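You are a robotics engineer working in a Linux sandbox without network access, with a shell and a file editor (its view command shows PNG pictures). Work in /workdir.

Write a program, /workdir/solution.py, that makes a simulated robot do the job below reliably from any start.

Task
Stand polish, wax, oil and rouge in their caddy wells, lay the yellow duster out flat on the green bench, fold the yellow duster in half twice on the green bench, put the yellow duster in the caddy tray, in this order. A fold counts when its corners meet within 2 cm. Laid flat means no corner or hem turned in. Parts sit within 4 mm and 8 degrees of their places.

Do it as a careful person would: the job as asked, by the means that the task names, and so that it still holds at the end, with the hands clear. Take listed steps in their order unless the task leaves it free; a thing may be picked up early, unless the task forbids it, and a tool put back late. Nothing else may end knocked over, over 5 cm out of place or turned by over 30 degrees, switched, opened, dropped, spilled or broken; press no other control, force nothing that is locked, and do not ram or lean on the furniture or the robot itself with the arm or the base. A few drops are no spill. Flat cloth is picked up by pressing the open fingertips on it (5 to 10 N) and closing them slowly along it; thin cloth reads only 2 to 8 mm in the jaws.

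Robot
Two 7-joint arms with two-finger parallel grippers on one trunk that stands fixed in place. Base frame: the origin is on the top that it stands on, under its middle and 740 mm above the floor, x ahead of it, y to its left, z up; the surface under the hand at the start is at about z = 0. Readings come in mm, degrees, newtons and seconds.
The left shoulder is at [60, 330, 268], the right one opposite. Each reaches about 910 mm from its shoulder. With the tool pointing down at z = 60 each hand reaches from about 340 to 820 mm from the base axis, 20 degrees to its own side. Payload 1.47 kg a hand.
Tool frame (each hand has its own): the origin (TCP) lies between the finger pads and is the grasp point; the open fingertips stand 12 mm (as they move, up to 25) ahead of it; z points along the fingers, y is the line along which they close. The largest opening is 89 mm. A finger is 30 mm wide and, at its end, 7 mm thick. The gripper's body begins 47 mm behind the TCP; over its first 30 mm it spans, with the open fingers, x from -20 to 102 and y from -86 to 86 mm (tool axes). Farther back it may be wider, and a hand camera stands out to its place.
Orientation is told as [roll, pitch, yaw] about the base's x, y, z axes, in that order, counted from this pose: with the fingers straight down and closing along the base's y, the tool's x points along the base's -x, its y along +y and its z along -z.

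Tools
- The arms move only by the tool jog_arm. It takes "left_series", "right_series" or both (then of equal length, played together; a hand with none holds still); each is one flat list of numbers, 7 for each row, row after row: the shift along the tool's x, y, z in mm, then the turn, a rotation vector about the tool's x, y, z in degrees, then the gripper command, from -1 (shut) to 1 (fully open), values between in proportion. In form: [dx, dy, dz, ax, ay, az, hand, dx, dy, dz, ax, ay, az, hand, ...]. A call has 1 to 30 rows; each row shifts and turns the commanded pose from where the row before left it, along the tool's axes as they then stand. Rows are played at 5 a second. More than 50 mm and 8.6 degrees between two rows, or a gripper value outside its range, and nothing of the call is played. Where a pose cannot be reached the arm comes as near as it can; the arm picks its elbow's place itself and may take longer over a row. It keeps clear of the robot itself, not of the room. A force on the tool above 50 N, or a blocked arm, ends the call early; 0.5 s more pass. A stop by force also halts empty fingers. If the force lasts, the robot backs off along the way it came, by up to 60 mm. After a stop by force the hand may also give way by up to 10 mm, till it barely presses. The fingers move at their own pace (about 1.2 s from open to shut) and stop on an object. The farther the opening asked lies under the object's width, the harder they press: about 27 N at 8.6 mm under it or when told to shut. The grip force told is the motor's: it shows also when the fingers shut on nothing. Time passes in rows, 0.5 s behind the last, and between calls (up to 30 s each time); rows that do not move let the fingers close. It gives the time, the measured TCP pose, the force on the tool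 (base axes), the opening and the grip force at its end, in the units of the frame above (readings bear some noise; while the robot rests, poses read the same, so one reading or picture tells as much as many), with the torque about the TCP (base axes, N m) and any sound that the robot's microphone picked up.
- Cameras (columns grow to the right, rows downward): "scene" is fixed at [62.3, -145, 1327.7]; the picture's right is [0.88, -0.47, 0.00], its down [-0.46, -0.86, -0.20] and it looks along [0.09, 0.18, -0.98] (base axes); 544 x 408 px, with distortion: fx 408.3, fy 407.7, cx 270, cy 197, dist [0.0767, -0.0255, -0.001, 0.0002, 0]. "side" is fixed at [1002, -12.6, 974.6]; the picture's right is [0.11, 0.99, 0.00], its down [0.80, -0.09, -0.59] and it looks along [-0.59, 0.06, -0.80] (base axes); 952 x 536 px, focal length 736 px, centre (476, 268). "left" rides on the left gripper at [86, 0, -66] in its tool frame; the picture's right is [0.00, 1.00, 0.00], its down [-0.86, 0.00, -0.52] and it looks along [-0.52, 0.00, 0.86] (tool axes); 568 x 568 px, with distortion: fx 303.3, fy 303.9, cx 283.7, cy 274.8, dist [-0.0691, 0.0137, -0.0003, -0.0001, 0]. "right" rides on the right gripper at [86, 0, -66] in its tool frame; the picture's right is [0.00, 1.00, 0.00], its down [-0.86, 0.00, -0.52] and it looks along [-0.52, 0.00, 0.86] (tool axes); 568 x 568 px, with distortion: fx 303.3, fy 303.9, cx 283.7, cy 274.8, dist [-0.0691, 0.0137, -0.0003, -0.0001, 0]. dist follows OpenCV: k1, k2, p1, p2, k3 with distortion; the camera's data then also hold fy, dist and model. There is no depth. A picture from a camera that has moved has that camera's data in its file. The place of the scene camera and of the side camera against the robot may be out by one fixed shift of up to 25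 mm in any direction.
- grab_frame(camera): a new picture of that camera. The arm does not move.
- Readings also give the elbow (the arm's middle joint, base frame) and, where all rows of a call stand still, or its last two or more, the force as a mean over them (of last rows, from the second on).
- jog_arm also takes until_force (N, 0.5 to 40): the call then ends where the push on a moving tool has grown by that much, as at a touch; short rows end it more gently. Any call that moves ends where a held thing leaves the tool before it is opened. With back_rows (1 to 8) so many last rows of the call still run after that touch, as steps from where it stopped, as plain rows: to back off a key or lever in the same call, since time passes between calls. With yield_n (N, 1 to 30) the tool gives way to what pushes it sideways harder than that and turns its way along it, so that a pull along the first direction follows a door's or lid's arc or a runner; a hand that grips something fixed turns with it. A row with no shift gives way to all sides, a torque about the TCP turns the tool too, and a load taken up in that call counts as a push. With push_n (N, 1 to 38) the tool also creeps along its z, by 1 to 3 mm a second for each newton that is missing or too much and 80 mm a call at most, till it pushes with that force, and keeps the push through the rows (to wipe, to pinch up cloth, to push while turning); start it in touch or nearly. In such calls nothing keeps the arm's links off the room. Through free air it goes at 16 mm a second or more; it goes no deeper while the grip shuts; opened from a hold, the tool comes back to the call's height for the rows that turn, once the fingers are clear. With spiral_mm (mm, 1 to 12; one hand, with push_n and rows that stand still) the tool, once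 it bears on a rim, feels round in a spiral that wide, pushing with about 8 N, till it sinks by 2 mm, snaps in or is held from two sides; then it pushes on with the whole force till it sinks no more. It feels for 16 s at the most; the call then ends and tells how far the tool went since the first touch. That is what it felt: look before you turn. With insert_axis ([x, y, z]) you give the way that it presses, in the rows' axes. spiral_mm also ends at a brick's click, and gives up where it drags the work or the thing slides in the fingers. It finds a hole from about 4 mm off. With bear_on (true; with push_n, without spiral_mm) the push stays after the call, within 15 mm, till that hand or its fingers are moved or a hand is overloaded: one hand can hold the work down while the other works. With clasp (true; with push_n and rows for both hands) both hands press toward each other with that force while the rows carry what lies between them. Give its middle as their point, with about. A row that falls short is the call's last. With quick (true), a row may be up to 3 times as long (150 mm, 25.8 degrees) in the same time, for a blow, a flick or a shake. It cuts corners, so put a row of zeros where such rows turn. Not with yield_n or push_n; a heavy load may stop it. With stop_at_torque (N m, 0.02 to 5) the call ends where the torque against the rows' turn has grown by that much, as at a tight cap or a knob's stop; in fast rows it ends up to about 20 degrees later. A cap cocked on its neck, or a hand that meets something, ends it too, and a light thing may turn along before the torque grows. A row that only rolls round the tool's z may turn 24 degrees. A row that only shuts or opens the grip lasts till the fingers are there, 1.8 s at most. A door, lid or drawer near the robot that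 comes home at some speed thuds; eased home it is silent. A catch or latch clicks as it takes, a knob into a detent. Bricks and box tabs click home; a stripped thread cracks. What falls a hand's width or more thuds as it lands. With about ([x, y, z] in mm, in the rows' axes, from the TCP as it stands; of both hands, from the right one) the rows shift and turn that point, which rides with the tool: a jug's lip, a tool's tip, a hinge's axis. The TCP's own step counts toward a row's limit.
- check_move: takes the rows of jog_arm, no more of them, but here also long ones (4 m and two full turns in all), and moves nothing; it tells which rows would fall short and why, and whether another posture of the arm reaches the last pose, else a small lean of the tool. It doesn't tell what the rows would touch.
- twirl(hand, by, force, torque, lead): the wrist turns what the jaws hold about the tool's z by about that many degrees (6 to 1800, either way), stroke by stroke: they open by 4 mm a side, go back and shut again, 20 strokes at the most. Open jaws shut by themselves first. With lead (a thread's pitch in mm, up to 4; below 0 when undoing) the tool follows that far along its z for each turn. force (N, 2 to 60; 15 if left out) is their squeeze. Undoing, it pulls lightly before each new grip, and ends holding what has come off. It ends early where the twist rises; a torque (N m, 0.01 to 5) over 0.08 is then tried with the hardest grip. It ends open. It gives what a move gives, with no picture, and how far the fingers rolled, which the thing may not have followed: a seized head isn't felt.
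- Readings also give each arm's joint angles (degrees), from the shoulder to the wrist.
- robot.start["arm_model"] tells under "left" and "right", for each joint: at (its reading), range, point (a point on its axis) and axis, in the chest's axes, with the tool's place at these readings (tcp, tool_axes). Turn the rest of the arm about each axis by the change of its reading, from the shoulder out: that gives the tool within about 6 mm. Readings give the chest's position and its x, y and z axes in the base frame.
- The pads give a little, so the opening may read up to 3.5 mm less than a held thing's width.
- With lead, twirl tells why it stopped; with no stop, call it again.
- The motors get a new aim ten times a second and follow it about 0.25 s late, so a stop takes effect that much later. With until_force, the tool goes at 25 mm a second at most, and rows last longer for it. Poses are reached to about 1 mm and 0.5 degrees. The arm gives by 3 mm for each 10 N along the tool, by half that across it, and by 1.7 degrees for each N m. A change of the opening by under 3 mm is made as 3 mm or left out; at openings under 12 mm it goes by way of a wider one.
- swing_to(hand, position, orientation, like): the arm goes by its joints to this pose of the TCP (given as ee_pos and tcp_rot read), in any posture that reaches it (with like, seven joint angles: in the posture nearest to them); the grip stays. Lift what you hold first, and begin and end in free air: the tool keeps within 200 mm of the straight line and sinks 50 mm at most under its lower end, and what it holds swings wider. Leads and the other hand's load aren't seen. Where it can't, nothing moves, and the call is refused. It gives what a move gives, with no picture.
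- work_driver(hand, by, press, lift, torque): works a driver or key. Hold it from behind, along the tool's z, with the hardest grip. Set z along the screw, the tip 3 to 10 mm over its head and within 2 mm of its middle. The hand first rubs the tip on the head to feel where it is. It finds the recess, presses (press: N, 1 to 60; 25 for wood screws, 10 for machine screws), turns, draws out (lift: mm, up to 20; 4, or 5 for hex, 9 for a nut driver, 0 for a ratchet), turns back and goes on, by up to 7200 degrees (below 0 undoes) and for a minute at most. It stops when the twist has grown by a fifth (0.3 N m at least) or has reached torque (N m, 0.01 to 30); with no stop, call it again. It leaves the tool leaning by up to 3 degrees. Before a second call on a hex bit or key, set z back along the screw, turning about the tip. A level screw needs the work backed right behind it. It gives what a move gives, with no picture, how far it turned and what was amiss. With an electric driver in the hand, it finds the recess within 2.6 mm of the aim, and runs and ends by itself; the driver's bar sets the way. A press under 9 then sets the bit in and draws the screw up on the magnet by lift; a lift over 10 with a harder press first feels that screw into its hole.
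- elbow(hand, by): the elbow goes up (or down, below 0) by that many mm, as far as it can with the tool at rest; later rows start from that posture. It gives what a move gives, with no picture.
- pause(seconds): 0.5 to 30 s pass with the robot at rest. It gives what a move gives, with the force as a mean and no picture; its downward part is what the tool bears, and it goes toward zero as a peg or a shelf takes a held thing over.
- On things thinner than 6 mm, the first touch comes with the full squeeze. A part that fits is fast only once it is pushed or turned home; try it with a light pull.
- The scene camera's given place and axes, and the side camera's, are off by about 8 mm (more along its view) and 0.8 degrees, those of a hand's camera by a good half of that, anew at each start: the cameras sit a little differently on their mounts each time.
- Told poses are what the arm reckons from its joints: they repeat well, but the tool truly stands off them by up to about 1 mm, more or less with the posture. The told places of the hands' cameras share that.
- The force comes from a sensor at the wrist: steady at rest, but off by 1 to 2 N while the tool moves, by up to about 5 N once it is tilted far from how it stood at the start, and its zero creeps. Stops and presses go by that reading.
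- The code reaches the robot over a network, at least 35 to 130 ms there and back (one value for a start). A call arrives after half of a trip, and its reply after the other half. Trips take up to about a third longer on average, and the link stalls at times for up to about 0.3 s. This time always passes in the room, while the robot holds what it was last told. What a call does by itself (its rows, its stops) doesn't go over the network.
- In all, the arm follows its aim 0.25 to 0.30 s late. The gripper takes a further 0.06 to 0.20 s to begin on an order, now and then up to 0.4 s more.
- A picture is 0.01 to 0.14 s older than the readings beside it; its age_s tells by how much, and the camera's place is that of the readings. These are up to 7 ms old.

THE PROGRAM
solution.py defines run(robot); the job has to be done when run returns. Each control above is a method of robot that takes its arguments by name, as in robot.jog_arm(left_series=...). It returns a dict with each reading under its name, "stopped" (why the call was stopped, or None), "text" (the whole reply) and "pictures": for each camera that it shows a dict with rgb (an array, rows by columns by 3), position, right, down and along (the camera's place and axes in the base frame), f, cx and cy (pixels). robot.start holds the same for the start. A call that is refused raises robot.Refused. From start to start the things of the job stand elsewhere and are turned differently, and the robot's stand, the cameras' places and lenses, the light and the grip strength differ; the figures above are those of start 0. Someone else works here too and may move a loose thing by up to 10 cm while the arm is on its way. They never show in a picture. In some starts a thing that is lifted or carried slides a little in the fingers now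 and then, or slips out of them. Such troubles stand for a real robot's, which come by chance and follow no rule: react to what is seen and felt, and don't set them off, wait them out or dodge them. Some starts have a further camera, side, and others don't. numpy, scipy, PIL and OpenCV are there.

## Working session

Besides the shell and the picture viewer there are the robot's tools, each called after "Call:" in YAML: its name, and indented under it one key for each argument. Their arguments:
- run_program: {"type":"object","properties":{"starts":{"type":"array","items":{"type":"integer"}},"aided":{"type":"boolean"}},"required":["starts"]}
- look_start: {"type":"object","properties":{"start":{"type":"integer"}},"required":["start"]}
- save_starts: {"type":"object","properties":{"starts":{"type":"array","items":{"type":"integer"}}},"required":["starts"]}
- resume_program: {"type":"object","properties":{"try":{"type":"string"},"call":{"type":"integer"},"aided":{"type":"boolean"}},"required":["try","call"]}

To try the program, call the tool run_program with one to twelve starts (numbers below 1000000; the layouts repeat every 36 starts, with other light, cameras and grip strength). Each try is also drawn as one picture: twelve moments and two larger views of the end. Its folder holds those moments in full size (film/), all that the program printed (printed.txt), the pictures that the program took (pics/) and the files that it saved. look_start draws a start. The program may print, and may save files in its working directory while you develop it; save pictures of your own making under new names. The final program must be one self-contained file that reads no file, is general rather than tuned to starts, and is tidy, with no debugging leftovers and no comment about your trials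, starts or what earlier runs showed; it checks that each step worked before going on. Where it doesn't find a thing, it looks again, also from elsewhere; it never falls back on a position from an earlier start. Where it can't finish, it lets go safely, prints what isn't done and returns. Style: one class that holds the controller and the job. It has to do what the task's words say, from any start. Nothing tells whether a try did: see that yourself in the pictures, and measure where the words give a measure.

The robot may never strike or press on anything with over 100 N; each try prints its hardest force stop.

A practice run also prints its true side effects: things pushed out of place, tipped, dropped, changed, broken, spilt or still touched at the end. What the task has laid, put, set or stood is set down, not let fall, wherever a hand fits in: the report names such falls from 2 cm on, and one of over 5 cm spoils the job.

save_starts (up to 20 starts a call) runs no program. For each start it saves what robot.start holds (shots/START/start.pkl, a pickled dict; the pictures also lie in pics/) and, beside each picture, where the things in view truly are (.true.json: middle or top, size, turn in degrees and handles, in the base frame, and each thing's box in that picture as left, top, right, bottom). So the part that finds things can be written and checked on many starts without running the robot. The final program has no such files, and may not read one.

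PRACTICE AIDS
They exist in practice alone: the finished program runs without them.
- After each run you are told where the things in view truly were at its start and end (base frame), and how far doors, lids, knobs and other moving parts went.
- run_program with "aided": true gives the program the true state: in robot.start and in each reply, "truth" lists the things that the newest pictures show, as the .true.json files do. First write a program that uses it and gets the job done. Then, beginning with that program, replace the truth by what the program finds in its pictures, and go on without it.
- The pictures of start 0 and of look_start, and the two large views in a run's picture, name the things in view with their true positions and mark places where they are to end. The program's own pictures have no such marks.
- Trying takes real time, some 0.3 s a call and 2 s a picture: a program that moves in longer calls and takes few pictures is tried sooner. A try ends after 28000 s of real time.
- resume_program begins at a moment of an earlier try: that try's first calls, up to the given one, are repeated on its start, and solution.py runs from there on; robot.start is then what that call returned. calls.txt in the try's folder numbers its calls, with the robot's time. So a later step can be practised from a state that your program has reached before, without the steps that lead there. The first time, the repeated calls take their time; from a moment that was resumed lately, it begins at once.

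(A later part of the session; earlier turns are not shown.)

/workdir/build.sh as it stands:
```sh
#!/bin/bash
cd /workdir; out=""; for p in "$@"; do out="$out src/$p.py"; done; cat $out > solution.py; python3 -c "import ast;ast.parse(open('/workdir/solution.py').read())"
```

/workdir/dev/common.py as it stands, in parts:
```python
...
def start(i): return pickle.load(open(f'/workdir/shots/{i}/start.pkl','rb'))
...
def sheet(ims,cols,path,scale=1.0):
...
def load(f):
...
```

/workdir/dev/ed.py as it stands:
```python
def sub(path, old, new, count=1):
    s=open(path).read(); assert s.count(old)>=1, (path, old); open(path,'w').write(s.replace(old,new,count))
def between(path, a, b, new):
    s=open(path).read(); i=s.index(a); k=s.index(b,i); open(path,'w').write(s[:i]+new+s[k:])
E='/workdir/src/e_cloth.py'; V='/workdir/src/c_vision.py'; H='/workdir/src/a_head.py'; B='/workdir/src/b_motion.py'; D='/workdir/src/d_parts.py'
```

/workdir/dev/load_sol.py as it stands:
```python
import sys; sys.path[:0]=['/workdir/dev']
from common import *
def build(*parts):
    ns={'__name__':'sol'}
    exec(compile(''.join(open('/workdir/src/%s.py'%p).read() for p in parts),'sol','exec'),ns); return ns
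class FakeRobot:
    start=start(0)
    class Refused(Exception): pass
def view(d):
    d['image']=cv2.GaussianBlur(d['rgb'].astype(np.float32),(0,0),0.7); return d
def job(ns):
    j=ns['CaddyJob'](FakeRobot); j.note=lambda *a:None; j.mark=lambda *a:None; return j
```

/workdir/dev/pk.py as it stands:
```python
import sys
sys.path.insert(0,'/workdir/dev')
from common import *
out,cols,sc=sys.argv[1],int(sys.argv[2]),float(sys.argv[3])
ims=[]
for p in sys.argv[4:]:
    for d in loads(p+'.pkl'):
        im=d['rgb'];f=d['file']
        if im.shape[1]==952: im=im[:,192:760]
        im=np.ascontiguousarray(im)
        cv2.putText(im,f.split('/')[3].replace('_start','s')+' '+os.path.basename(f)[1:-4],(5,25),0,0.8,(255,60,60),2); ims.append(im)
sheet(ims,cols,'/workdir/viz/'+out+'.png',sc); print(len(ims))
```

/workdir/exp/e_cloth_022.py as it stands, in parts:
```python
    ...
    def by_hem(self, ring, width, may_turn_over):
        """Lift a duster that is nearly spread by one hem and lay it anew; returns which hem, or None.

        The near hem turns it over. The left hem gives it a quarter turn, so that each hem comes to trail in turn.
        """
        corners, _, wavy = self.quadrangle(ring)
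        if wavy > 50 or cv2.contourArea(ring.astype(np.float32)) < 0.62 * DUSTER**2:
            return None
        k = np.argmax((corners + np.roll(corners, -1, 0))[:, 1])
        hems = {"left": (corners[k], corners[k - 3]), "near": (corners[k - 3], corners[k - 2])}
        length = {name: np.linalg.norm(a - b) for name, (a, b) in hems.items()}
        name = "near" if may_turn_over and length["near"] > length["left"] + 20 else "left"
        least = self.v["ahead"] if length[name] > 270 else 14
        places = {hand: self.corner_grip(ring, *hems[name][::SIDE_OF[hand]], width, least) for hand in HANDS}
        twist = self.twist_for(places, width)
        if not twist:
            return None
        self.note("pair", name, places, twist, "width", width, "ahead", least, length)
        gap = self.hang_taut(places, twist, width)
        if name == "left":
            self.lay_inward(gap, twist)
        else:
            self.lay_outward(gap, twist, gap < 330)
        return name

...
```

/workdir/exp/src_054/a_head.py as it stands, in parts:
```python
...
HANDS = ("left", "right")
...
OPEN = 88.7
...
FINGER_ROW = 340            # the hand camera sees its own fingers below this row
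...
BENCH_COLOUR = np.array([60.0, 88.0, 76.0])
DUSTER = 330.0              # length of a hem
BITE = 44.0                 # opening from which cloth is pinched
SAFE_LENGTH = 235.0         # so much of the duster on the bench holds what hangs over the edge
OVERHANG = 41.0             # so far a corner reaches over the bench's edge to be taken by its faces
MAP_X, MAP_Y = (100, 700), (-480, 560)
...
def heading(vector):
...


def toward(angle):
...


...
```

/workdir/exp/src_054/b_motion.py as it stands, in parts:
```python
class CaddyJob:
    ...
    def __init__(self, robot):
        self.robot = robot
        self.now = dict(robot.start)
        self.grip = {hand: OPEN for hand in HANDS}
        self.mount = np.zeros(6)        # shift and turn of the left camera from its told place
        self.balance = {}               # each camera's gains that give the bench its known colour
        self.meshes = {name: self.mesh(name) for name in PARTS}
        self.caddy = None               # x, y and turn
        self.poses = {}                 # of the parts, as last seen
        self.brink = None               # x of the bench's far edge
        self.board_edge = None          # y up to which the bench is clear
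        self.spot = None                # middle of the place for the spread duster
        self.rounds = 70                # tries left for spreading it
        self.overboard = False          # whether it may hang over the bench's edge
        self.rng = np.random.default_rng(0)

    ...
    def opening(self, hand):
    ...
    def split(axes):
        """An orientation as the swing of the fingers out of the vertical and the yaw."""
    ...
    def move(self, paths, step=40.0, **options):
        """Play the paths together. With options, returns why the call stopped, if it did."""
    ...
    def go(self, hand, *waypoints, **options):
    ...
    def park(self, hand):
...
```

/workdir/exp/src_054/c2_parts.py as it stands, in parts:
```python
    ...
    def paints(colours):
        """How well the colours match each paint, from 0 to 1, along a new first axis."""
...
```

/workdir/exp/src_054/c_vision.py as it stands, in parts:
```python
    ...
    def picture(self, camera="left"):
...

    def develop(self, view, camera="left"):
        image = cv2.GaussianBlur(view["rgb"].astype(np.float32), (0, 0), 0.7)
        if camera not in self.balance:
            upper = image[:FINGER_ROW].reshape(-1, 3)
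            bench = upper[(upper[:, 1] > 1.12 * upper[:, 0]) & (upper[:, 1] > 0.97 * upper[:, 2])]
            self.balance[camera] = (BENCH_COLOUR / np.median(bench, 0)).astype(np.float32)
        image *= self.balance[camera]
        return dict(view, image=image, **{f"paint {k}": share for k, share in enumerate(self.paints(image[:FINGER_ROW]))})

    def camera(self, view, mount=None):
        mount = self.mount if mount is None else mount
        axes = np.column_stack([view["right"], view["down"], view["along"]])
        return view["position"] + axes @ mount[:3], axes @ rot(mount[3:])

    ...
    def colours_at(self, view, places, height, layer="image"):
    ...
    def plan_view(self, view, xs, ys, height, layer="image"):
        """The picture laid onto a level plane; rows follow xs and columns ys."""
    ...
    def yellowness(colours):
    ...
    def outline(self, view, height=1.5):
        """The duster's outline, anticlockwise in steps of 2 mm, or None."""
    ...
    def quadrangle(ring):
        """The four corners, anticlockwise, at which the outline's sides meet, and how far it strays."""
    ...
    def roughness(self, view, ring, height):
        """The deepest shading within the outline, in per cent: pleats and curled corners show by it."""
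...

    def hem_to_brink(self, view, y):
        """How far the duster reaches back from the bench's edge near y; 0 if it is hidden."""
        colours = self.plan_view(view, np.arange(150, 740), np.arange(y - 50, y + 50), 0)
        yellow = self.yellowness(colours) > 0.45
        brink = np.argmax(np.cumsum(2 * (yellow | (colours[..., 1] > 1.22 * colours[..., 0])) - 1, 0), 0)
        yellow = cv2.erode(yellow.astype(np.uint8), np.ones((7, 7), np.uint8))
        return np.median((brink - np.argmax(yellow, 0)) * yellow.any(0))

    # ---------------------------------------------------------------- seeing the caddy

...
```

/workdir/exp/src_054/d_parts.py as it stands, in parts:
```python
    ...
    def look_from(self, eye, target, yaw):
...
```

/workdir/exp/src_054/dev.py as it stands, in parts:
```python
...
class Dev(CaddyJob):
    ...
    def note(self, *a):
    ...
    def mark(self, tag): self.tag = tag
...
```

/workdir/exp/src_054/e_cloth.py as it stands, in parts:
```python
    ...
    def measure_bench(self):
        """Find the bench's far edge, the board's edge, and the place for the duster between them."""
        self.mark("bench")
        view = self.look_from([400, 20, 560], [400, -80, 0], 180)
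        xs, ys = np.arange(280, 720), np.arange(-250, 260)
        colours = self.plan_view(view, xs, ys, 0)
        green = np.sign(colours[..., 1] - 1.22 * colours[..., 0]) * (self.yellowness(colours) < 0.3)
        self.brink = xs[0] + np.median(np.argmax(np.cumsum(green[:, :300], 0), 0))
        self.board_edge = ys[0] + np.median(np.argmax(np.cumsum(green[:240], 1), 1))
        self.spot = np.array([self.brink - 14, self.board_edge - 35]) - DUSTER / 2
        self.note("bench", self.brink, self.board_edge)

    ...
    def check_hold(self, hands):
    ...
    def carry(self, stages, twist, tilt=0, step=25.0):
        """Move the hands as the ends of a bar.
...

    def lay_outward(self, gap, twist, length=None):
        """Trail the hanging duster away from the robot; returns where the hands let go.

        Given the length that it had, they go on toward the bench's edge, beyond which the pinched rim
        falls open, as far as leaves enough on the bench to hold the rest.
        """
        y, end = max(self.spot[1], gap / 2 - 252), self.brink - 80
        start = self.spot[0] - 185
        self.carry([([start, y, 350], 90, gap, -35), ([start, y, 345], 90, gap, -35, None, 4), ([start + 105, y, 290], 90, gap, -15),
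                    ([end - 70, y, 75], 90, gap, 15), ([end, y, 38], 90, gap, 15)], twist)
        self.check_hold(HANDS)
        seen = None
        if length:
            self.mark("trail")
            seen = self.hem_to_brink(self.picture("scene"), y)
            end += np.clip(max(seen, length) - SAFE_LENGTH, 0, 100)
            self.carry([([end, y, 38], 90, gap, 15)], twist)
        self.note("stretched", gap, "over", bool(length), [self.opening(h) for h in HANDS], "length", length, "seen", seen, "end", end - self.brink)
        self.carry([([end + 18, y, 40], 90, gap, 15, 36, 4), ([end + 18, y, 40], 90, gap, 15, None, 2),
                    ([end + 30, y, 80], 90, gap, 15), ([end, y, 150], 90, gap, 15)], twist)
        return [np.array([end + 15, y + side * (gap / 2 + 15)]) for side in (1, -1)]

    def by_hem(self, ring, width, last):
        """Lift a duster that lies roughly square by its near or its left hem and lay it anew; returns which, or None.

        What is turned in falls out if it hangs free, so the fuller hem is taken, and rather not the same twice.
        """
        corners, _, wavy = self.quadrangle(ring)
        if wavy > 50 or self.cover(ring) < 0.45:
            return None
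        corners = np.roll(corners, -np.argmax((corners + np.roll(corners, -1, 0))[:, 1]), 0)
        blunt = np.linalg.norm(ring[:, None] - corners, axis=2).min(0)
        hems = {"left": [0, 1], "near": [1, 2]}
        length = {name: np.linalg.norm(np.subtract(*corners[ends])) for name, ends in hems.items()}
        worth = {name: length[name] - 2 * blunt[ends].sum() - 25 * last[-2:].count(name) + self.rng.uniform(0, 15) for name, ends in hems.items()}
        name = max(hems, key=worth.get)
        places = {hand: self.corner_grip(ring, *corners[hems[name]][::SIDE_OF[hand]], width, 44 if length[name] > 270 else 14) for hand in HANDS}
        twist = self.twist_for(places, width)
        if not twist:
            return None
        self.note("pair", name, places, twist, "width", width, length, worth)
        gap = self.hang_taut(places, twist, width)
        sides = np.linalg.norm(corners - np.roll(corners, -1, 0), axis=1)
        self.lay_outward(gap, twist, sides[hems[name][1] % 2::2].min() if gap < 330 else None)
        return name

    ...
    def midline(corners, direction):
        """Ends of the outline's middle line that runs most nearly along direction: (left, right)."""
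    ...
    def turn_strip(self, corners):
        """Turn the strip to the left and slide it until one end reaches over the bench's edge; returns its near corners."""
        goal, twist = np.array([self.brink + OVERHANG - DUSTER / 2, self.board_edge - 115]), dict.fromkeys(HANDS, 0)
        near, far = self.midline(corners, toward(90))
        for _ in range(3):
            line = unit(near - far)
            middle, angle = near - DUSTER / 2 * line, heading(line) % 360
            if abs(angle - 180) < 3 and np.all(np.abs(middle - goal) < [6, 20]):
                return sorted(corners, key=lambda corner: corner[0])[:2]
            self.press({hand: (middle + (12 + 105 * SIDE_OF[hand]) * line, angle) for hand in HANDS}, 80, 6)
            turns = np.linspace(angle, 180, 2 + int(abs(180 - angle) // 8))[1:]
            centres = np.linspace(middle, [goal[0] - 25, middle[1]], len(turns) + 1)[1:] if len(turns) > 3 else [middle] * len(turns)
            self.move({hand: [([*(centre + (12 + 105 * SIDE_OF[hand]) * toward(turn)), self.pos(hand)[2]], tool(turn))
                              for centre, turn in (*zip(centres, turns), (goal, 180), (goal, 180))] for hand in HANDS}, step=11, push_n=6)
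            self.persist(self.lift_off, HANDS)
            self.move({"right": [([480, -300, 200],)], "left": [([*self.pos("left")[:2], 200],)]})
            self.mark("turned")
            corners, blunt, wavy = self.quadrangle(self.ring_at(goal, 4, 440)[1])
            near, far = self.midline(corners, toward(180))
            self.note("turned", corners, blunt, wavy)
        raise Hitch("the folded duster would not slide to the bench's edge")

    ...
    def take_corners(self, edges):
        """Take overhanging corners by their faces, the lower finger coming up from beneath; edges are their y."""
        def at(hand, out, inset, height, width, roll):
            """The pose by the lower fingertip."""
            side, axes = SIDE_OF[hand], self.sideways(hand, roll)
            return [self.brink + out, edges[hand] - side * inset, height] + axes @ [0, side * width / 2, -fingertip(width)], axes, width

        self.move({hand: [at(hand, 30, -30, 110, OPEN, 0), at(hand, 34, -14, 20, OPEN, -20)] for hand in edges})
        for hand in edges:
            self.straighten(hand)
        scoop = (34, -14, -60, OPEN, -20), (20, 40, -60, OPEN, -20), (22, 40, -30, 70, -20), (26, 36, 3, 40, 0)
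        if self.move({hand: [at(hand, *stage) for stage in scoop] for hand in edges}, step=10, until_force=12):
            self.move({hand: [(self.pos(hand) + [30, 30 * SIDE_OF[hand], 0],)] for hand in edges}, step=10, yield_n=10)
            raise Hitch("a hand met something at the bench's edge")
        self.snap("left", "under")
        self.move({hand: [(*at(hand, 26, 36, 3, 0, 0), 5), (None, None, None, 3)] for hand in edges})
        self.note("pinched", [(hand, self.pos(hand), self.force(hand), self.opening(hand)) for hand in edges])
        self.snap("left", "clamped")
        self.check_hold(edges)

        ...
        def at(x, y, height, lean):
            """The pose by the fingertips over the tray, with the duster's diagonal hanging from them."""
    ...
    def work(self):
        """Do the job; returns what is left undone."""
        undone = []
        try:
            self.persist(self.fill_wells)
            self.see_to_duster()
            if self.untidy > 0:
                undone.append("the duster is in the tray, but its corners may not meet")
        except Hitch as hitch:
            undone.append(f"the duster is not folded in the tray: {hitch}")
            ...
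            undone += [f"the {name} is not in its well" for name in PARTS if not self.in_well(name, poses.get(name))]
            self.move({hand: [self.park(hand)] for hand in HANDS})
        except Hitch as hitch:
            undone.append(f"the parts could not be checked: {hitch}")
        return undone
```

View /workdir/viz/n2.png

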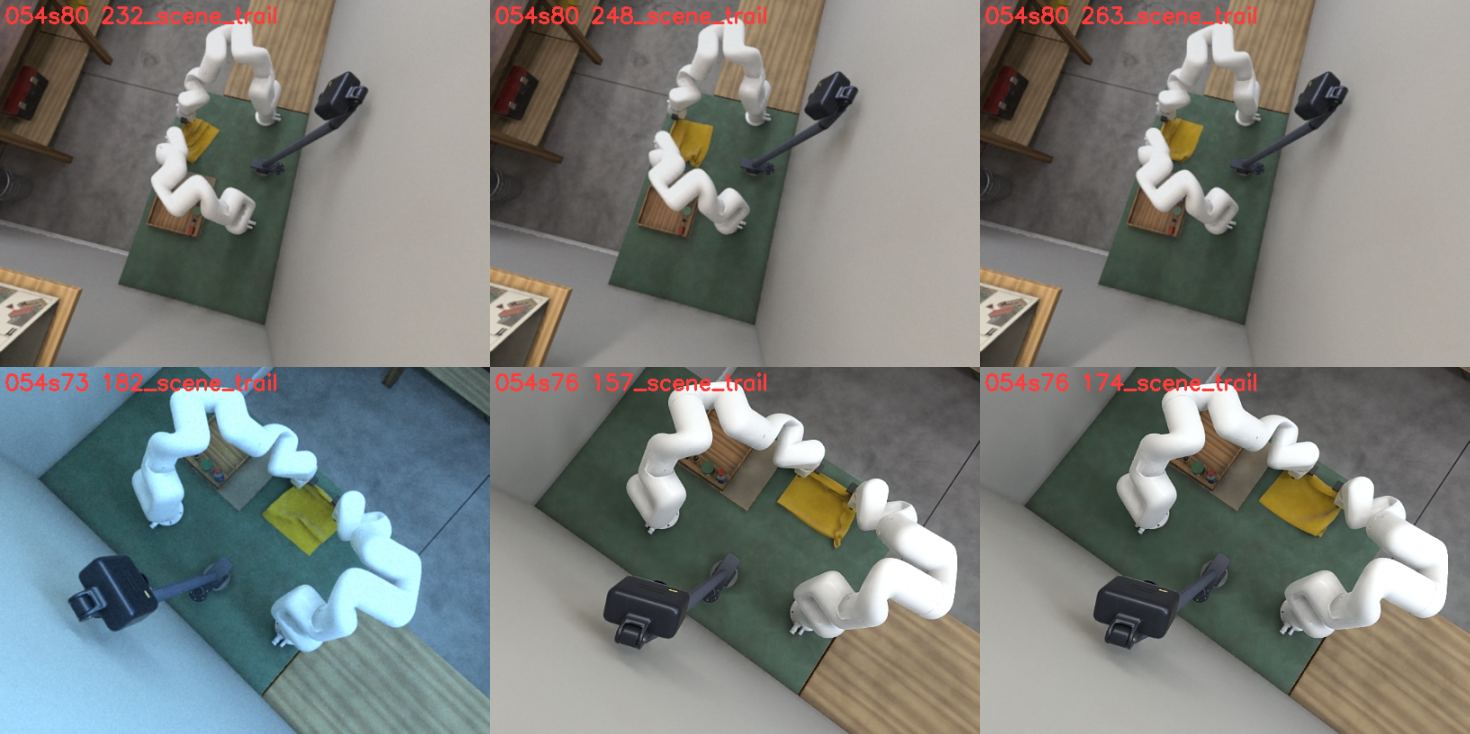

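```bash
cd /workdir; cat > dev/bal.py <<'EOF'
import sys; sys.path[:0]=['/workdir/dev']
from load_sol import *
ns=build('a_head','b_motion','c_vision','c2_parts','d_parts','e_cloth'); BC=ns['BENCH_COLOUR']
j=job(ns)
def old(d):
    u=d['image'][:340].reshape(-1,3); return BC/np.median(u[(u[:,1]>1.12*u[:,0])&(u[:,1]>0.97*u[:,2])],0)
def new(d):
    c=j.plan_view(d,np.arange(100,590,5),np.arange(-390,600,5),0).reshape(-1,3); c=c[c[:,1]>20]
    r=c[:,0]/c[:,1]; return BC/np.median(c[r<1.15*np.percentile(r,12)],0), np.mean(r<1.15*np.percentile(r,12))
seen=set(); R=[]
for f in sorted(glob.glob('/workdir/runs/0[245]?_start*/p00[2-4]_left_survey.pkl')):
    s=f.split('_start')[1].split('/')[0]
    if s in seen: continue
    seen.add(s); d=view(load(f)); o=old(d); n,sh=new(d); R.append(np.r_[int(s),o,n/o,sh])
R=np.array(R); np.set_printoptions(precision=3,suppress=True,linewidth=150)
print(len(R)); print(R.min(0),R.max(0),R.mean(0),R.std(0),sep='\n'); print('B/G gain',np.sort(R[:,3]/R[:,2]))
R=[]
ds=[dict(start(s)['pictures']['scene']) for s in range(36)]+[load(sorted(glob.glob(g+'/*scene*.pkl'))[0]) for g in sorted(glob.glob('/workdir/runs/054_start*'))]
for d in ds:
    d=view(d); o=old(d); n,sh=new(d); R.append(np.r_[n,n/o,sh])
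R=np.array(R); print(R.min(0),R.max(0),sep='\n'); print(R[np.abs(R[:,3:6]-1).max(1)>0.12]); print('B/G gain',np.sort(R[:,2]/R[:,1]))
EOF
python3 dev/bal.py
```

```text
56
[0.    0.615 0.711 0.704 0.973 0.977 0.978 0.479]
[94.     1.02   1.193  1.136  1.028  1.037  1.04   0.58 ]
[40.089  0.852  0.981  0.956  0.999  1.002  1.006  0.548]
[27.277  0.084  0.099  0.099  0.013  0.014  0.015  0.021]
B/G gain [0.913 0.923 0.925 0.925 0.929 0.931 0.935 0.937 0.943 0.944 0.944 0.946 0.949 0.949 0.95  0.951 0.953 0.957 0.959 0.962 0.964 0.967 0.967 0.969
 0.969 0.97  0.971 0.974 0.974 0.975 0.975 0.977 0.98  0.981 0.981 0.983 0.987 0.988 0.989 0.989 0.99  0.991 0.993 1.004 1.004 1.009 1.01  1.014
 1.014 1.016 1.019 1.021 1.027 1.037 1.039 1.066]
[0.694 0.799 0.752 0.819 0.818 0.807 0.291]
[1.119 1.348 1.313 2.185 1.496 1.384 0.629]
[[1.004 1.171 1.152 0.861 0.861 0.852 0.496]
 [0.999 1.159 1.111 0.819 0.818 0.807 0.475]
 [0.889 1.057 0.992 0.873 0.873 0.868 0.524]
 [0.97  1.105 0.987 0.864 0.858 0.852 0.496]
 [0.92  1.028 0.954 0.859 0.87  0.856 0.528]
 [0.694 0.799 0.753 0.838 0.836 0.822 0.552]
 [0.963 1.096 1.034 0.88  0.878 0.87  0.479]
 [0.953 1.126 1.071 0.868 0.865 0.858 0.593]
 [0.821 0.972 0.919 0.884 0.886 0.878 0.547]
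 [0.845 0.994 0.987 0.88  0.876 0.866 0.57 ]
 [0.815 0.972 0.954 0.866 0.869 0.852 0.552]
 [1.01  1.185 1.108 0.869 0.874 0.867 0.513]
 [0.89  1.053 1.045 0.835 0.837 0.821 0.549]
 [0.954 1.07  0.947 0.884 0.879 0.876 0.521]
 [0.982 1.161 1.174 0.877 0.877 0.864 0.548]
 [0.928 1.076 1.029 0.839 0.836 0.824 0.484]
 [0.829 0.975 0.937 0.873 0.869 0.86  0.522]
 [0.891 1.047 0.98  0.857 0.863 0.849 0.566]
 [0.964 1.151 1.107 0.838 0.841 0.831 0.514]
 [1.119 1.348 1.313 0.863 0.867 0.851 0.528]
 [0.943 1.116 1.07  0.877 0.871 0.864 0.484]
 [1.087 0.918 0.752 2.185 1.496 1.384 0.316]
 [0.811 0.921 0.852 0.882 0.886 0.878 0.428]]
B/G gain [0.819 0.882 0.883 0.885 0.887 0.892 0.893 0.921 0.925 0.928 0.935 0.936 0.936 0.939 0.941 0.942 0.942 0.943 0.943 0.945 0.945 0.949 0.951 0.952
 0.952 0.953 0.957 0.958 0.958 0.959 0.96  0.961 0.962 0.974 0.976 0.979 0.98  0.98  0.982 0.984 0.988 0.992 0.994 0.996 1.01  1.01  1.011 1.013]
```

```bash
cd /workdir; cat > dev/e55.py <<'EOF'
import sys; sys.path[:0]=['/workdir/dev']
from ed import *
between(V,"    def develop(","    def camera(",'''    def develop(self, view, camera="left"):
        """The view with its colours evened out by those of the bench, and sorted into paints."""
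        image = cv2.GaussianBlur(view["rgb"].astype(np.float32), (0, 0), 0.7)
        view = dict(view, image=image)
        if camera not in self.balance:
            colours = self.plan_view(view, np.arange(100, 590, 5), np.arange(-390, 600, 5), 0).reshape(-1, 3)
            colours = colours[colours[:, 1] > 20]
            redness = colours[:, 0] / colours[:, 1]
            self.balance[camera] = (BENCH_COLOUR / np.median(colours[redness < 1.15 * np.percentile(redness, 12)], 0)).astype(np.float32)
        image *= self.balance[camera]
        return dict(view, **{f"paint {k}": share for k, share in enumerate(self.paints(image[:FINGER_ROW]))})

''')
between(V,"    def hem_to_brink(","    # ---------------------------------------------------------------- seeing the caddy",'''    def bench_edges(self, view):
        """Where the bare bench ends: x of its far edge and y of the board's edge."""
        xs, ys = np.arange(280, 720), np.arange(-250, 260)
        colours = self.plan_view(view, xs, ys, 0)
        green = np.sign(colours[..., 1] - 1.22 * colours[..., 0]) * (self.yellowness(colours) < 0.3)
        return (xs[0] + np.median(np.argmax(np.cumsum(green[:, :300], 0), 0)),
                ys[0] + np.median(np.argmax(np.cumsum(green[:240], 1), 1)))

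    def hem_to_brink(self, view, y):
        """How far the scene camera sees the duster reach back from the bench's edge near y; 0 if it is hidden."""
        colours = self.plan_view(view, self.scene_brink - np.arange(440, 0, -1), np.arange(y - 50, y + 50), 0)
        yellow = cv2.erode((self.yellowness(colours) > 0.45).astype(np.uint8), np.ones((7, 7), np.uint8))
        return np.median((len(yellow) - np.argmax(yellow, 0)) * yellow.any(0))

''')
between(E,"        view = self.look_from([400, 20, 560]","        self.spot = np.array",'''        self.move({hand: [self.park(hand)] for hand in HANDS})
        self.scene_brink = self.bench_edges(self.picture("scene"))[0]
        self.brink, self.board_edge = self.bench_edges(self.look_from([400, 20, 560], [400, -80, 0], 180))
''')
sub(E,'self.note("bench", self.brink, self.board_edge)','self.note("bench", self.brink, self.board_edge, self.scene_brink)')
between(E,"    def lay_outward(","    def by_hem(",'''    def lay_outward(self, gap, twist, over=False):
        """Trail the hanging duster away from the robot; returns where the hands let go.

        With over they do so beyond the bench's edge, where the pinched rim falls open, or as near to
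        it as leaves enough on the bench to hold the rest.
        """
        y = max(self.spot[1], gap / 2 - 252)
        start, end = (self.spot[0] - 165, self.brink + 22) if over else (self.spot[0] - 195, self.brink - 80)
        self.carry([([start, y, 350], 90, gap, -35), ([start, y, 345], 90, gap, -35, None, 4), ([start + 105, y, 290], 90, gap, -15),
                    ([end - 70, y, 75], 90, gap, 15)], twist)
        self.check_hold(HANDS)
        if over:
            self.mark("trail")
            end -= np.clip(SAFE_LENGTH - self.hem_to_brink(self.picture("scene"), y), 0, 90)
        self.note("stretched", gap, "over", over, [self.opening(h) for h in HANDS], "end", end - self.brink)
        self.carry([([end, y, 38], 90, gap, 15)], twist)
        self.carry([([end + 18, y, 40], 90, gap, 15, 36, 4), ([end + 18, y, 40], 90, gap, 15, None, 2),
                    ([end + 30, y, 80], 90, gap, 15), ([end, y, 150], 90, gap, 15)], twist)
        return [np.array([end + 15, y + side * (gap / 2 + 15)]) for side in (1, -1)]

''')
between(E,"        sides = np.linalg.norm(corners - np.roll(corners, -1, 0), axis=1)\n        self.lay_outward(gap","        return name","        self.lay_outward(gap, twist, gap < 330)\n")
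sub(H,"SAFE_LENGTH = 235.0         # so much of the duster on the bench holds what hangs over the edge","SAFE_LENGTH = 240.0         # so much of the duster on the bench will hold what is drawn over the edge")
sub(H,"OVERHANG = 41.0 ","OVERHANG = 29.0 ")
sub(H,"        self.board_edge = None ","        self.scene_brink = None         # the same as the scene camera sees it\n        self.board_edge = None ")
sub(H,"        self.overboard = False ","        self.untidy = 0.0               # by how much the last fold was worse than wished\n        self.overboard = False ")
sub(E,'''        goal, twist = np.array([self.brink + OVERHANG - DUSTER / 2, self.board_edge - 115]), dict.fromkeys(HANDS, 0)
        near, far = self.midline(corners, toward(90))
''','''        near, far = self.midline(corners, toward(90))
        half = np.linalg.norm(near - far) / 2 - 1
        goal = np.array([self.brink + OVERHANG - half, self.board_edge - 115])
''')
sub(E,"middle, angle = near - DUSTER / 2 * line, heading(line) % 360\n            if abs(angle - 180) < 3 and np.all(np.abs(middle - goal) < [6, 20]):","middle, angle = near - half * line, heading(line) % 360\n            if abs(angle - 180) < 2.5 and np.all(np.abs(middle - goal) < [5, 20]):")
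sub(E,"scoop = (34, -14, -60, OPEN, -20), (20, 40, -60, OPEN, -20), (22, 40, -30, 70, -20), (26, 36, 3, 40, 0)","scoop = (34, -14, -56, OPEN, -20), (18, 40, -56, OPEN, -20), (18, 40, -28, 70, -20), (19, 36, 0, 40, 0)")
sub(E,"at(hand, 26, 36, 3, 0, 0)","at(hand, 19, 36, 0, 0, 0)")
EOF
python3 dev/e55.py; echo 'f2=((50,70),12,(2,5),17),stop=0' > exp/queue.txt; ./build.sh a_head b_motion c_vision c2_parts d_parts e_cloth dev xb xs xr
cat > dev/h2b.py <<'EOF'
import sys; sys.path[:0]=['/workdir/dev']
from load_sol import *
ns=build('a_head','b_motion','c_vision','c2_parts','d_parts','e_cloth')
for g in sorted(glob.glob('/workdir/runs/054_start*')):
    j=job(ns); o=[]
    for k,f in enumerate(sorted(glob.glob(g+'/*scene_trail.pkl'))):
        d=load(f); d=j.develop(d,'scene')
        if k==0: j.scene_brink=j.bench_edges(d)[0]
        c=np.array(d['T']['yellow duster']['own_corners']); y=(d['now']['left_ee_pos'][1]+d['now']['right_ee_pos'][1])/2
        o.append('%d/%d'%(j.hem_to_brink(d,y),597-np.sort(c[:,0])[:2].mean()))
    print(g[-7:],j.scene_brink,*o)
EOF
python3 dev/h2b.py
```

```text
start72 591.0 268/237 283/288 305/289 248/239 304/309 307/312
start73 445.5 173/262 148/265 136/227 192/296
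start74 376.5 62/242 107/314
start75 537.5 268/314 268/313 265/306 217/246 271/317 128/151
start76 484.0 145/247 158/211 180/262 176/249 154/238 156/226
start77 579.0 259/267 289/281 264/266 341/323 245/252 308/295 308/312 319/324
start78 449.5 138/267 118/250 114/233 101/225 66/214
start79 597.0 305/292 309/286 248/241 310/312
start80 584.0 241/233 299/289 283/247 292/290
start81 610.0 277/236 269/259 319/288 295/303 314/299 253/256 307/288 272/266
start86 489.5 200/305 204/314
start94 580.0 272/243 248/224 250/225 264/243 257/233 268/238
Traceback (most recent call last):
  File "/workdir/dev/e55.py", line 60, in <module>
    sub(H,"        self.board_edge = None ","        self.scene_brink = None         # the same as the scene camera sees it\n        self.board_edge = None ")
    ~~~^^^^^^^^^^^^^^^^^^^^^^^^^^^^^^^^^^^^^^^^^^^^^^^^^^^^^^^^^^^^^^^^^^^^^^^^^^^^^^^^^^^^^^^^^^^^^^^^^^^^^^^^^^^^^^^^^^^^^^^^^^^^^^^^^^^^^^^^^^^^^^^^^^^^^^^
  File "/workdir/dev/ed.py", line 2, in sub
    s=open(path).read(); assert s.count(old)>=1, (path, old); open(path,'w').write(s.replace(old,new,count))
                                ^^^^^^^^^^^^^^^
AssertionError: ('/workdir/src/a_head.py', '        self.board_edge = None ')
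```

Call:
resume_program:
  try: "025_start13"
  call: 184
  aided: true

```text
start 13: the program ran to its end; ended at 555 s after 58 calls; force stops 0; side effects: none; picture: runs/055_start13/film.png
truly, at the start (base frame, mm): small oil bottle middle [512.0, 170.0, 53.0], turned 90.0 degrees; brass polish bottle middle [366.0, 156.0, 57.0], turned -159.0 degrees; wax tin middle [533.0, 103.0, 30.0], turned -108.0 degrees; red rouge bar middle [438.0, 134.0, 44.0], turned -45.0 degrees; yellow duster middle [378.0, -71.0, 21.0], its own corners [[414.0, -21.0, 2.0], [493.0, -63.0, 1.0], [342.0, -51.0, 44.0], [289.0, -4.0, 1.0]], 22% lying open; green bench top [200.0, 195.0, 0.0], turned -90.0 degrees; caddy tray top [429.0, 351.0, 14.0], turned 90.0 degrees; oak polishing caddy middle [400.0, 351.0, 25.0], turned 90.0 degrees; polishing board middle [400.0, 295.0, 5.0], turned 90.0 degrees
truly, at the end (base frame, mm): small oil bottle middle [291.0, 381.0, 58.0], turned -166.0 degrees; brass polish bottle middle [290.0, 266.0, 62.0], turned -9.0 degrees; wax tin middle [292.0, 328.0, 39.0], turned 55.0 degrees; red rouge bar middle [292.0, 436.0, 49.0], turned 90.0 degrees; yellow duster middle [433.0, 359.0, 20.0], its own corners [[510.0, 282.0, 20.0], [513.0, 287.0, 17.0], [514.0, 281.0, 15.0], [506.0, 287.0, 23.0]], 25% lying open; green bench top [200.0, 195.0, 0.0], turned -90.0 degrees; caddy tray top [429.0, 351.0, 14.0], turned 90.0 degrees; oak polishing caddy middle [400.0, 351.0, 25.0], turned 90.0 degrees; polishing board middle [400.0, 295.0, 5.0], turned 90.0 degrees
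```

```bash
cd /workdir; cut -c1-230 runs/055_start13/log.txt; grep -n "board_edge = None" src/a_head.py | cat -A | head
```

```text
[0 430s 0r] VARIANT {'f2': [[50, 70], 12, [2, 5], 17], 'stop': 0}
[7 448s 82r] AGAIN lift_off stopped in row 2 (right hand): the held thing left the tool; the commanded pose is now the measured one
[11 453s 93r] TRUE turned [[625, 89, -14], [295, 85, 3], [293, 85, 1], [622, 88, -16]] 8.0 51.0 max 332.4
[11 453s 94r] turned [[293.0, -81.2], [608.4, -79.1], [612.8, 88.8], [293.6, 85.2]] 5.7 5.4
[14 466s 125r] snap under [[625, 84, 27], [295, 85, 3], [293, 85, 1], [624, 84, 25]] 27.0 0.5
[15 469s 137r] pinched [['left', [627.3, 66.9, 16.5], [-0.3, -1.6, 3.9], 2.9], ['right', [628.0, -67.0, 14.5], [-1.0, 2.5, 2.7], 2.9]]
[16 469s 139r] snap clamped [[626, 85, 26], [295, 85, 3], [293, 85, 1], [625, 84, 24]] 26.0 0.5
[16 469s 139r] F2 [[50, 70], 12, [2, 5], 17]
[18 472s 162r] snap over [[468, 78, 141], [282, 84, 3], [280, 85, 1], [468, 75, 141]] 141.0 0.3
[20 475s 179r] snap laid [[318, 75, 56], [279, 86, 3], [276, 86, 1], [316, 71, 56]] 56.0 0.3
[21 475s 181r] snap laid [[318, 75, 56], [279, 86, 3], [276, 86, 1], [316, 71, 56]] 56.0 0.3
[27 487s 207r] TRUE fold2 [[282, 94, 5], [279, 87, 3], [277, 87, 1], [285, 90, 10]] 19.0 27.0 max 12.4
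[27 487s 207r] folded [[278.0, -78.6], [440.0, -77.0], [441.0, 95.1], [279.9, 92.5]] excess [-3.9, -3.0, 6.1, 7.1] blunt 3.3 wavy 2.7 rough 11.199999809265137
[33 497s 224r] caddy [399.6, 351.0, -0.2] [3.0, 0.1, 17.0, 0.3, -0.3, 0.8] 76.4
[41 513s 284r] snap slid [[623, 48, -5], [613, 51, -8], [613, 54, -11], [622, 45, 5]] 16.0 0.3
[45 527s 313r] snap under [[621, 44, 26], [614, 48, 22], [615, 50, 21], [618, 40, 26]] 26.0 0.3
[46 529s 326r] pinched [['left', [628.1, 34.7, 16.4], [1.3, -0.5, 3.1], 4.3]]
[47 529s 328r] snap clamped [[624, 47, 22], [617, 49, 21], [617, 50, 21], [620, 44, 22]] 23.0 0.3
[50 538s 397r] snap hung [[367, 430, 292], [373, 434, 288], [371, 432, 290], [368, 432, 286]] 292.0 0.1
[51 538s 399r] snap hung [[367, 430, 292], [373, 434, 288], [371, 432, 290], [368, 432, 286]] 292.0 0.1
[53 544s 454r] snap laid [[488, 305, 60], [493, 310, 56], [492, 307, 58], [488, 308, 56]] 60.0 0.2
[58 554s 479r] TRUE stowed [[510, 282, 20], [513, 287, 17], [514, 281, 15], [506, 287, 23]] 35.0 25.0 max 12.8
[58 554s 479r] folded [[352.0, 278.4], [512.8, 285.0], [505.3, 437.3], [351.6, 448.2]] excess [-12.4, -10.9, -4.1, 4.8] blunt 3.0 wavy 5.6 rough 9.399999618530273
[58 554s 479r] CYCLE HITCH the duster's corners do not meet
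```

```bash
cd /workdir; python3 - <<'EOF'
s=open('/workdir/dev/e55.py').read()
i=s.index('sub(H,"        self.board_edge = None "')
exec("import sys; sys.path[:0]=['/workdir/dev']\nfrom ed import *\n"+s[i:].replace('sub(H,"        self.board_edge','sub(B,"        self.board_edge').replace('sub(H,"        self.overboard','sub(B,"        self.overboard'))
EOF
grep -n "scene_brink\|untidy\|OVERHANG\|scoop =" src/[a-e]*.py | cut -c1-170; grep -E "TRUE (hauled|fold1|turned|fold2)|snap|pinched" runs/054_start77/log.txt | tail -14 | cut -c1-200
python3 dev/pk.py n2 4 0.7 '054_start77/p344*' '054_start77/p35*' '054_start77/p368*' '054_start77/p38*' '054_start75/p312*' '055_start13/p05[5-8]*'
```

```text
src/a_head.py:50:OVERHANG = 29.0             # so far a corner reaches over the bench's edge to be taken by its faces
src/b_motion.py:14:        self.scene_brink = None         # the same as the scene camera sees it
src/b_motion.py:18:        self.untidy = 0.0               # by how much the last fold was worse than wished
src/c_vision.py:148:        colours = self.plan_view(view, self.scene_brink - np.arange(440, 0, -1), np.arange(y - 50, y + 50), 0)
src/e_cloth.py:7:        self.scene_brink = self.bench_edges(self.picture("scene"))[0]
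src/e_cloth.py:10:        self.note("bench", self.brink, self.board_edge, self.scene_brink)
src/e_cloth.py:354:        self.untidy = max(-5 - excess.min(), excess.max() - (14, 11)[folds - 1], blunt - 13, wavy - 11, rough - (8, 20)[folds - 1])
src/e_cloth.py:355:        if self.untidy > self.leeway():
src/e_cloth.py:374:        goal = np.array([self.brink + OVERHANG - half, self.board_edge - 115])
src/e_cloth.py:408:        scoop = (34, -14, -56, OPEN, -20), (18, 40, -56, OPEN, -20), (18, 40, -28, 70, -20), (19, 36, 0, 40, 0)
src/e_cloth.py:454:        goal = np.array([self.brink + OVERHANG - half, self.board_edge - 150, self.pos("left")[2]])
src/e_cloth.py:508:            if self.untidy > 0:
[319 708s 2332r] TRUE hauled [[589, -299, 1], [253, -299, 1], [256, 35, 1], [563, 7, 16]] 16.0 98.0 max 471.6
[325 722s 2370r] pinched [['left', [543.7, -0.6, 26.2], [-0.5, 0.7, 8.2], 2.3], ['right', [299.0, 3.7, 26.0], [0.5, 0.1, 7.5], 2.3]]
[344 760s 2533r] TRUE hauled [[258, 39, 4], [255, -296, 3], [592, -298, 6], [593, 31, 1]] 12.0 100.0 max 474.5
[350 774s 2584r] pinched [['left', [425.3, 19.6, 26.4], [-1.0, 0.3, 9.7], 2.3], ['right', [424.4, -281.5, 26.4], [0.7, 1.2, 8.6], 2.7]]
[354 780s 2625r] snap hung [[620, 34, 24], [624, -295, 23], [652, -301, 30], [623, 7, 47]] 192.0 0.1
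[358 791s 2685r] TRUE fold1 [[569, 36, 1], [566, -301, 1], [565, -301, 8], [548, 12, 2]] 12.0 50.0 max 337.1
[368 814s 2758r] TRUE turned [[305, 38, 1], [610, 37, -36], [626, 38, -29], [329, 17, 2]] 12.0 50.0 max 322.4
[371 826s 2785r] snap under [[305, 38, 1], [620, 18, 14], [638, 30, 31], [329, 17, 2]] 32.0 0.5
[372 828s 2795r] pinched [['left', [627.9, 17.4, 14.9], [-1.7, -0.6, -1.6], 2.7], ['right', [627.3, -117.0, 14.0], [0.4, 2.6, 0.2], 3.1]]
[373 828s 2796r] snap clamped [[305, 38, 1], [621, 19, 13], [640, 33, 24], [329, 17, 2]] 24.0 0.5
[375 832s 2815r] snap over [[300, 37, 1], [477, 14, 116], [477, 22, 139], [325, 16, 2]] 139.0 0.3
[377 835s 2831r] snap laid [[296, 36, 1], [338, 13, 38], [335, 19, 61], [321, 16, 2]] 61.0 0.3
[378 835s 2833r] snap laid [[296, 36, 1], [338, 13, 38], [335, 19, 61], [321, 16, 2]] 61.0 0.3
[384 846s 2856r] TRUE fold2 [[296, 36, 1], [320, 29, 29], [302, 44, 20], [321, 16, 3]] 29.0 27.0 max 37.9
9
```

View /workdir/viz/n2.png

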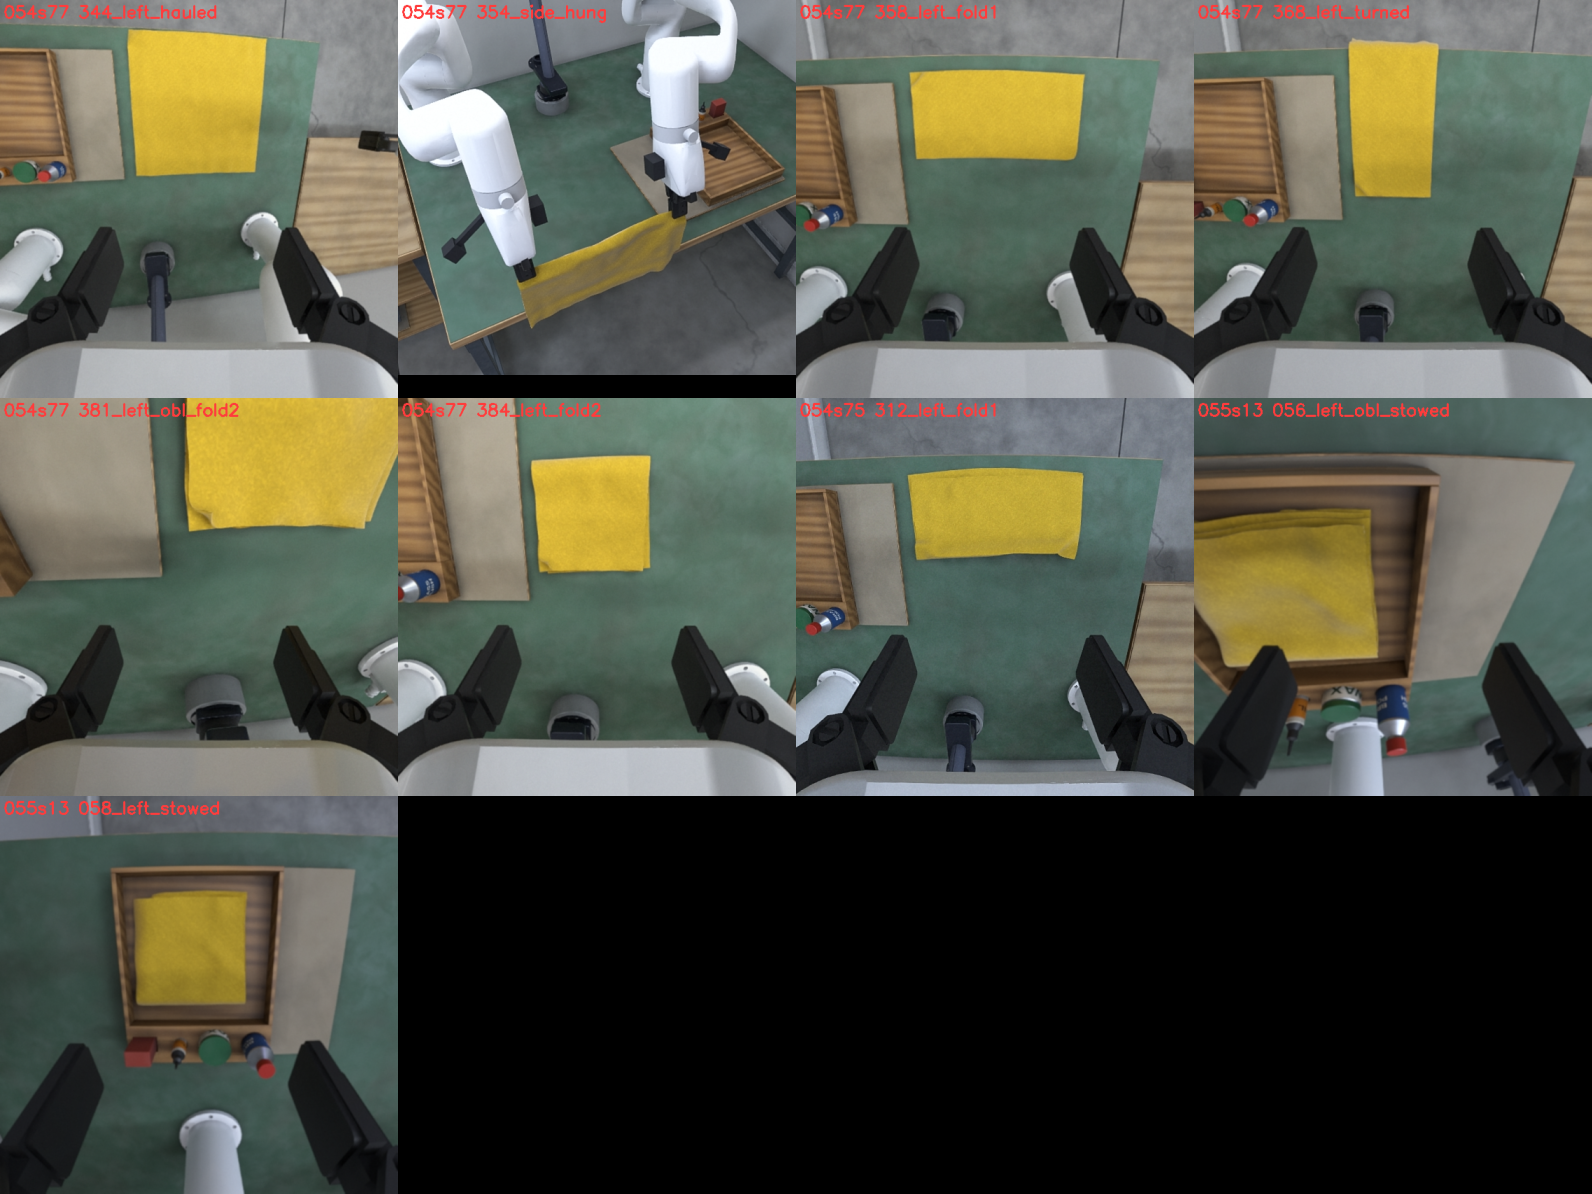

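```bash
cd /workdir; cat > dev/f1data.py <<'EOF'
import sys; sys.path[:0]=['/workdir/dev']
from load_sol import *
ns=build('a_head','b_motion','c_vision','c2_parts','d_parts','e_cloth')
out=[]
for f in sorted(glob.glob('/workdir/runs/0[2-5]?_start*/p*_left_fold1.pkl')):
    d=load(f)
    if 'yellow duster' not in d['T']: continue
    j=job(ns); j.mount=np.array(d['mount']); d['opening']=88
    try: d=j.develop(d); ring=j.outline(d,4)
    except Exception as e: print(f,e); continue
    if ring is None: continue
    q,blunt,wavy=j.quadrangle(ring); c=np.array(d['T']['yellow duster']['own_corners'])
    if not np.isfinite(blunt): continue
    rough=j.roughness(d,ring,4)
    ex=np.sort(np.linalg.norm(q-np.roll(q,1,0),axis=1))-330/np.array([2,2,1,1])
    for k in np.argsort(-q[:,0])[:2]:
        two=c[np.argsort(np.linalg.norm(c[:,:2]-q[k],axis=1))[:2]]
        a,b=ns['unit'](q[(k+1)%4]-q[k]),ns['unit'](q[k-1]-q[k]); u=np.arange(-10,80.)
        P=q[k]+u[:,None,None]*a+u[None,:,None]*b
        out.append(dict(f=f,err=np.linalg.norm(two[0]-two[1]),z=two[:,2],patch=j.colours_at(d,P,4),ex=ex,blunt=blunt,wavy=wavy,rough=rough,eye=d['position'][2]))
pickle.dump(out,open('/workdir/exp/f1.pkl','wb')); print(len(out), np.histogram([o['err'] for o in out],[0,5,10,15,20,30,60,999])[0])
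EOF
python3 dev/f1data.py
```

```text
138 [61 42 12  7  6 10  0]
```

```bash
cd /workdir; cat > dev/f1b.py <<'EOF'
import sys; sys.path[:0]=['/workdir/dev']
from common import *
O=pickle.load(open('/workdir/exp/f1.pkl','rb'))
def feat(o,lo=7,hi=55,n=20):
    L=np.log(o['patch'][...,:2].sum(-1)+1); m=np.zeros_like(L); m[10+lo:,10+lo:]=1
    fine,coarse=(cv2.GaussianBlur(L*m,(0,0),b)/(cv2.GaussianBlur(m,(0,0),b)+1e-6) for b in (1.5,8))
    D=np.abs(fine-coarse)*m; return 100*np.sort(D[:10+hi,:10+hi],None)[-n]
O.sort(key=lambda o:-o['err']); ims=[]
for o in O[:30]+sorted(O[30:],key=lambda o:-feat(o))[:18]:
    p=o['patch']; im=np.clip((p/np.median(p[25:,25:,1])-0.55)/0.65*255,0,255).astype(np.uint8); im=cv2.resize(im[...,1],None,fx=2,fy=2,interpolation=cv2.INTER_CUBIC); im=np.dstack([im]*3).copy()
    cv2.putText(im,'%d %.1f'%(o['err'],feat(o)),(70,170),0,0.6,(255,0,0),2); cv2.putText(im,o['f'].split('/')[3].replace('_start','s'),(70,145),0,0.5,(0,0,255),1); ims.append(im)
sheet(ims,8,'/workdir/viz/n2.png',1)
for lo in (5,7,9):
    print(lo,'bad',sorted(round(float(feat(o,lo)),1) for o in O if o['err']>18)); print('  good',sorted(round(float(feat(o,lo)),1) for o in O if o['err']<=15)[-25:])
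EOF
python3 dev/f1b.py
```

```text
5 bad [2.1, 2.2, 2.2, 4.3, 4.4, 5.1, 5.2, 5.4, 6.1, 6.5, 6.8, 7.3, 7.4, 9.7, 9.7, 9.8, 21.6, 25.6, 26.3]
  good [3.0, 3.0, 3.0, 3.0, 3.1, 3.1, 3.2, 3.3, 3.4, 4.0, 4.1, 4.1, 4.2, 4.5, 4.5, 5.7, 6.0, 6.2, 7.2, 9.4, 9.6, 11.1, 11.9, 12.6, 22.5]
7 bad [2.1, 2.1, 2.2, 4.0, 4.3, 5.1, 5.3, 5.6, 5.9, 6.0, 6.2, 6.6, 7.7, 8.7, 9.6, 9.7, 18.9, 26.0, 26.8]
  good [2.8, 2.9, 3.0, 3.0, 3.0, 3.0, 3.0, 3.1, 3.1, 3.2, 3.2, 3.3, 3.3, 3.5, 3.6, 3.6, 3.7, 3.7, 4.4, 4.6, 4.7, 4.9, 6.2, 6.5, 22.3]
9 bad [2.0, 2.0, 2.2, 4.0, 4.4, 4.5, 4.6, 5.1, 5.7, 6.1, 6.4, 6.6, 6.8, 8.3, 9.3, 10.5, 15.6, 26.1, 26.2]
  good [2.6, 2.7, 2.7, 2.7, 2.7, 2.7, 2.8, 2.8, 2.8, 2.8, 2.9, 2.9, 3.0, 3.0, 3.0, 3.1, 3.2, 3.4, 3.5, 3.7, 4.4, 5.3, 5.4, 6.3, 22.2]
```

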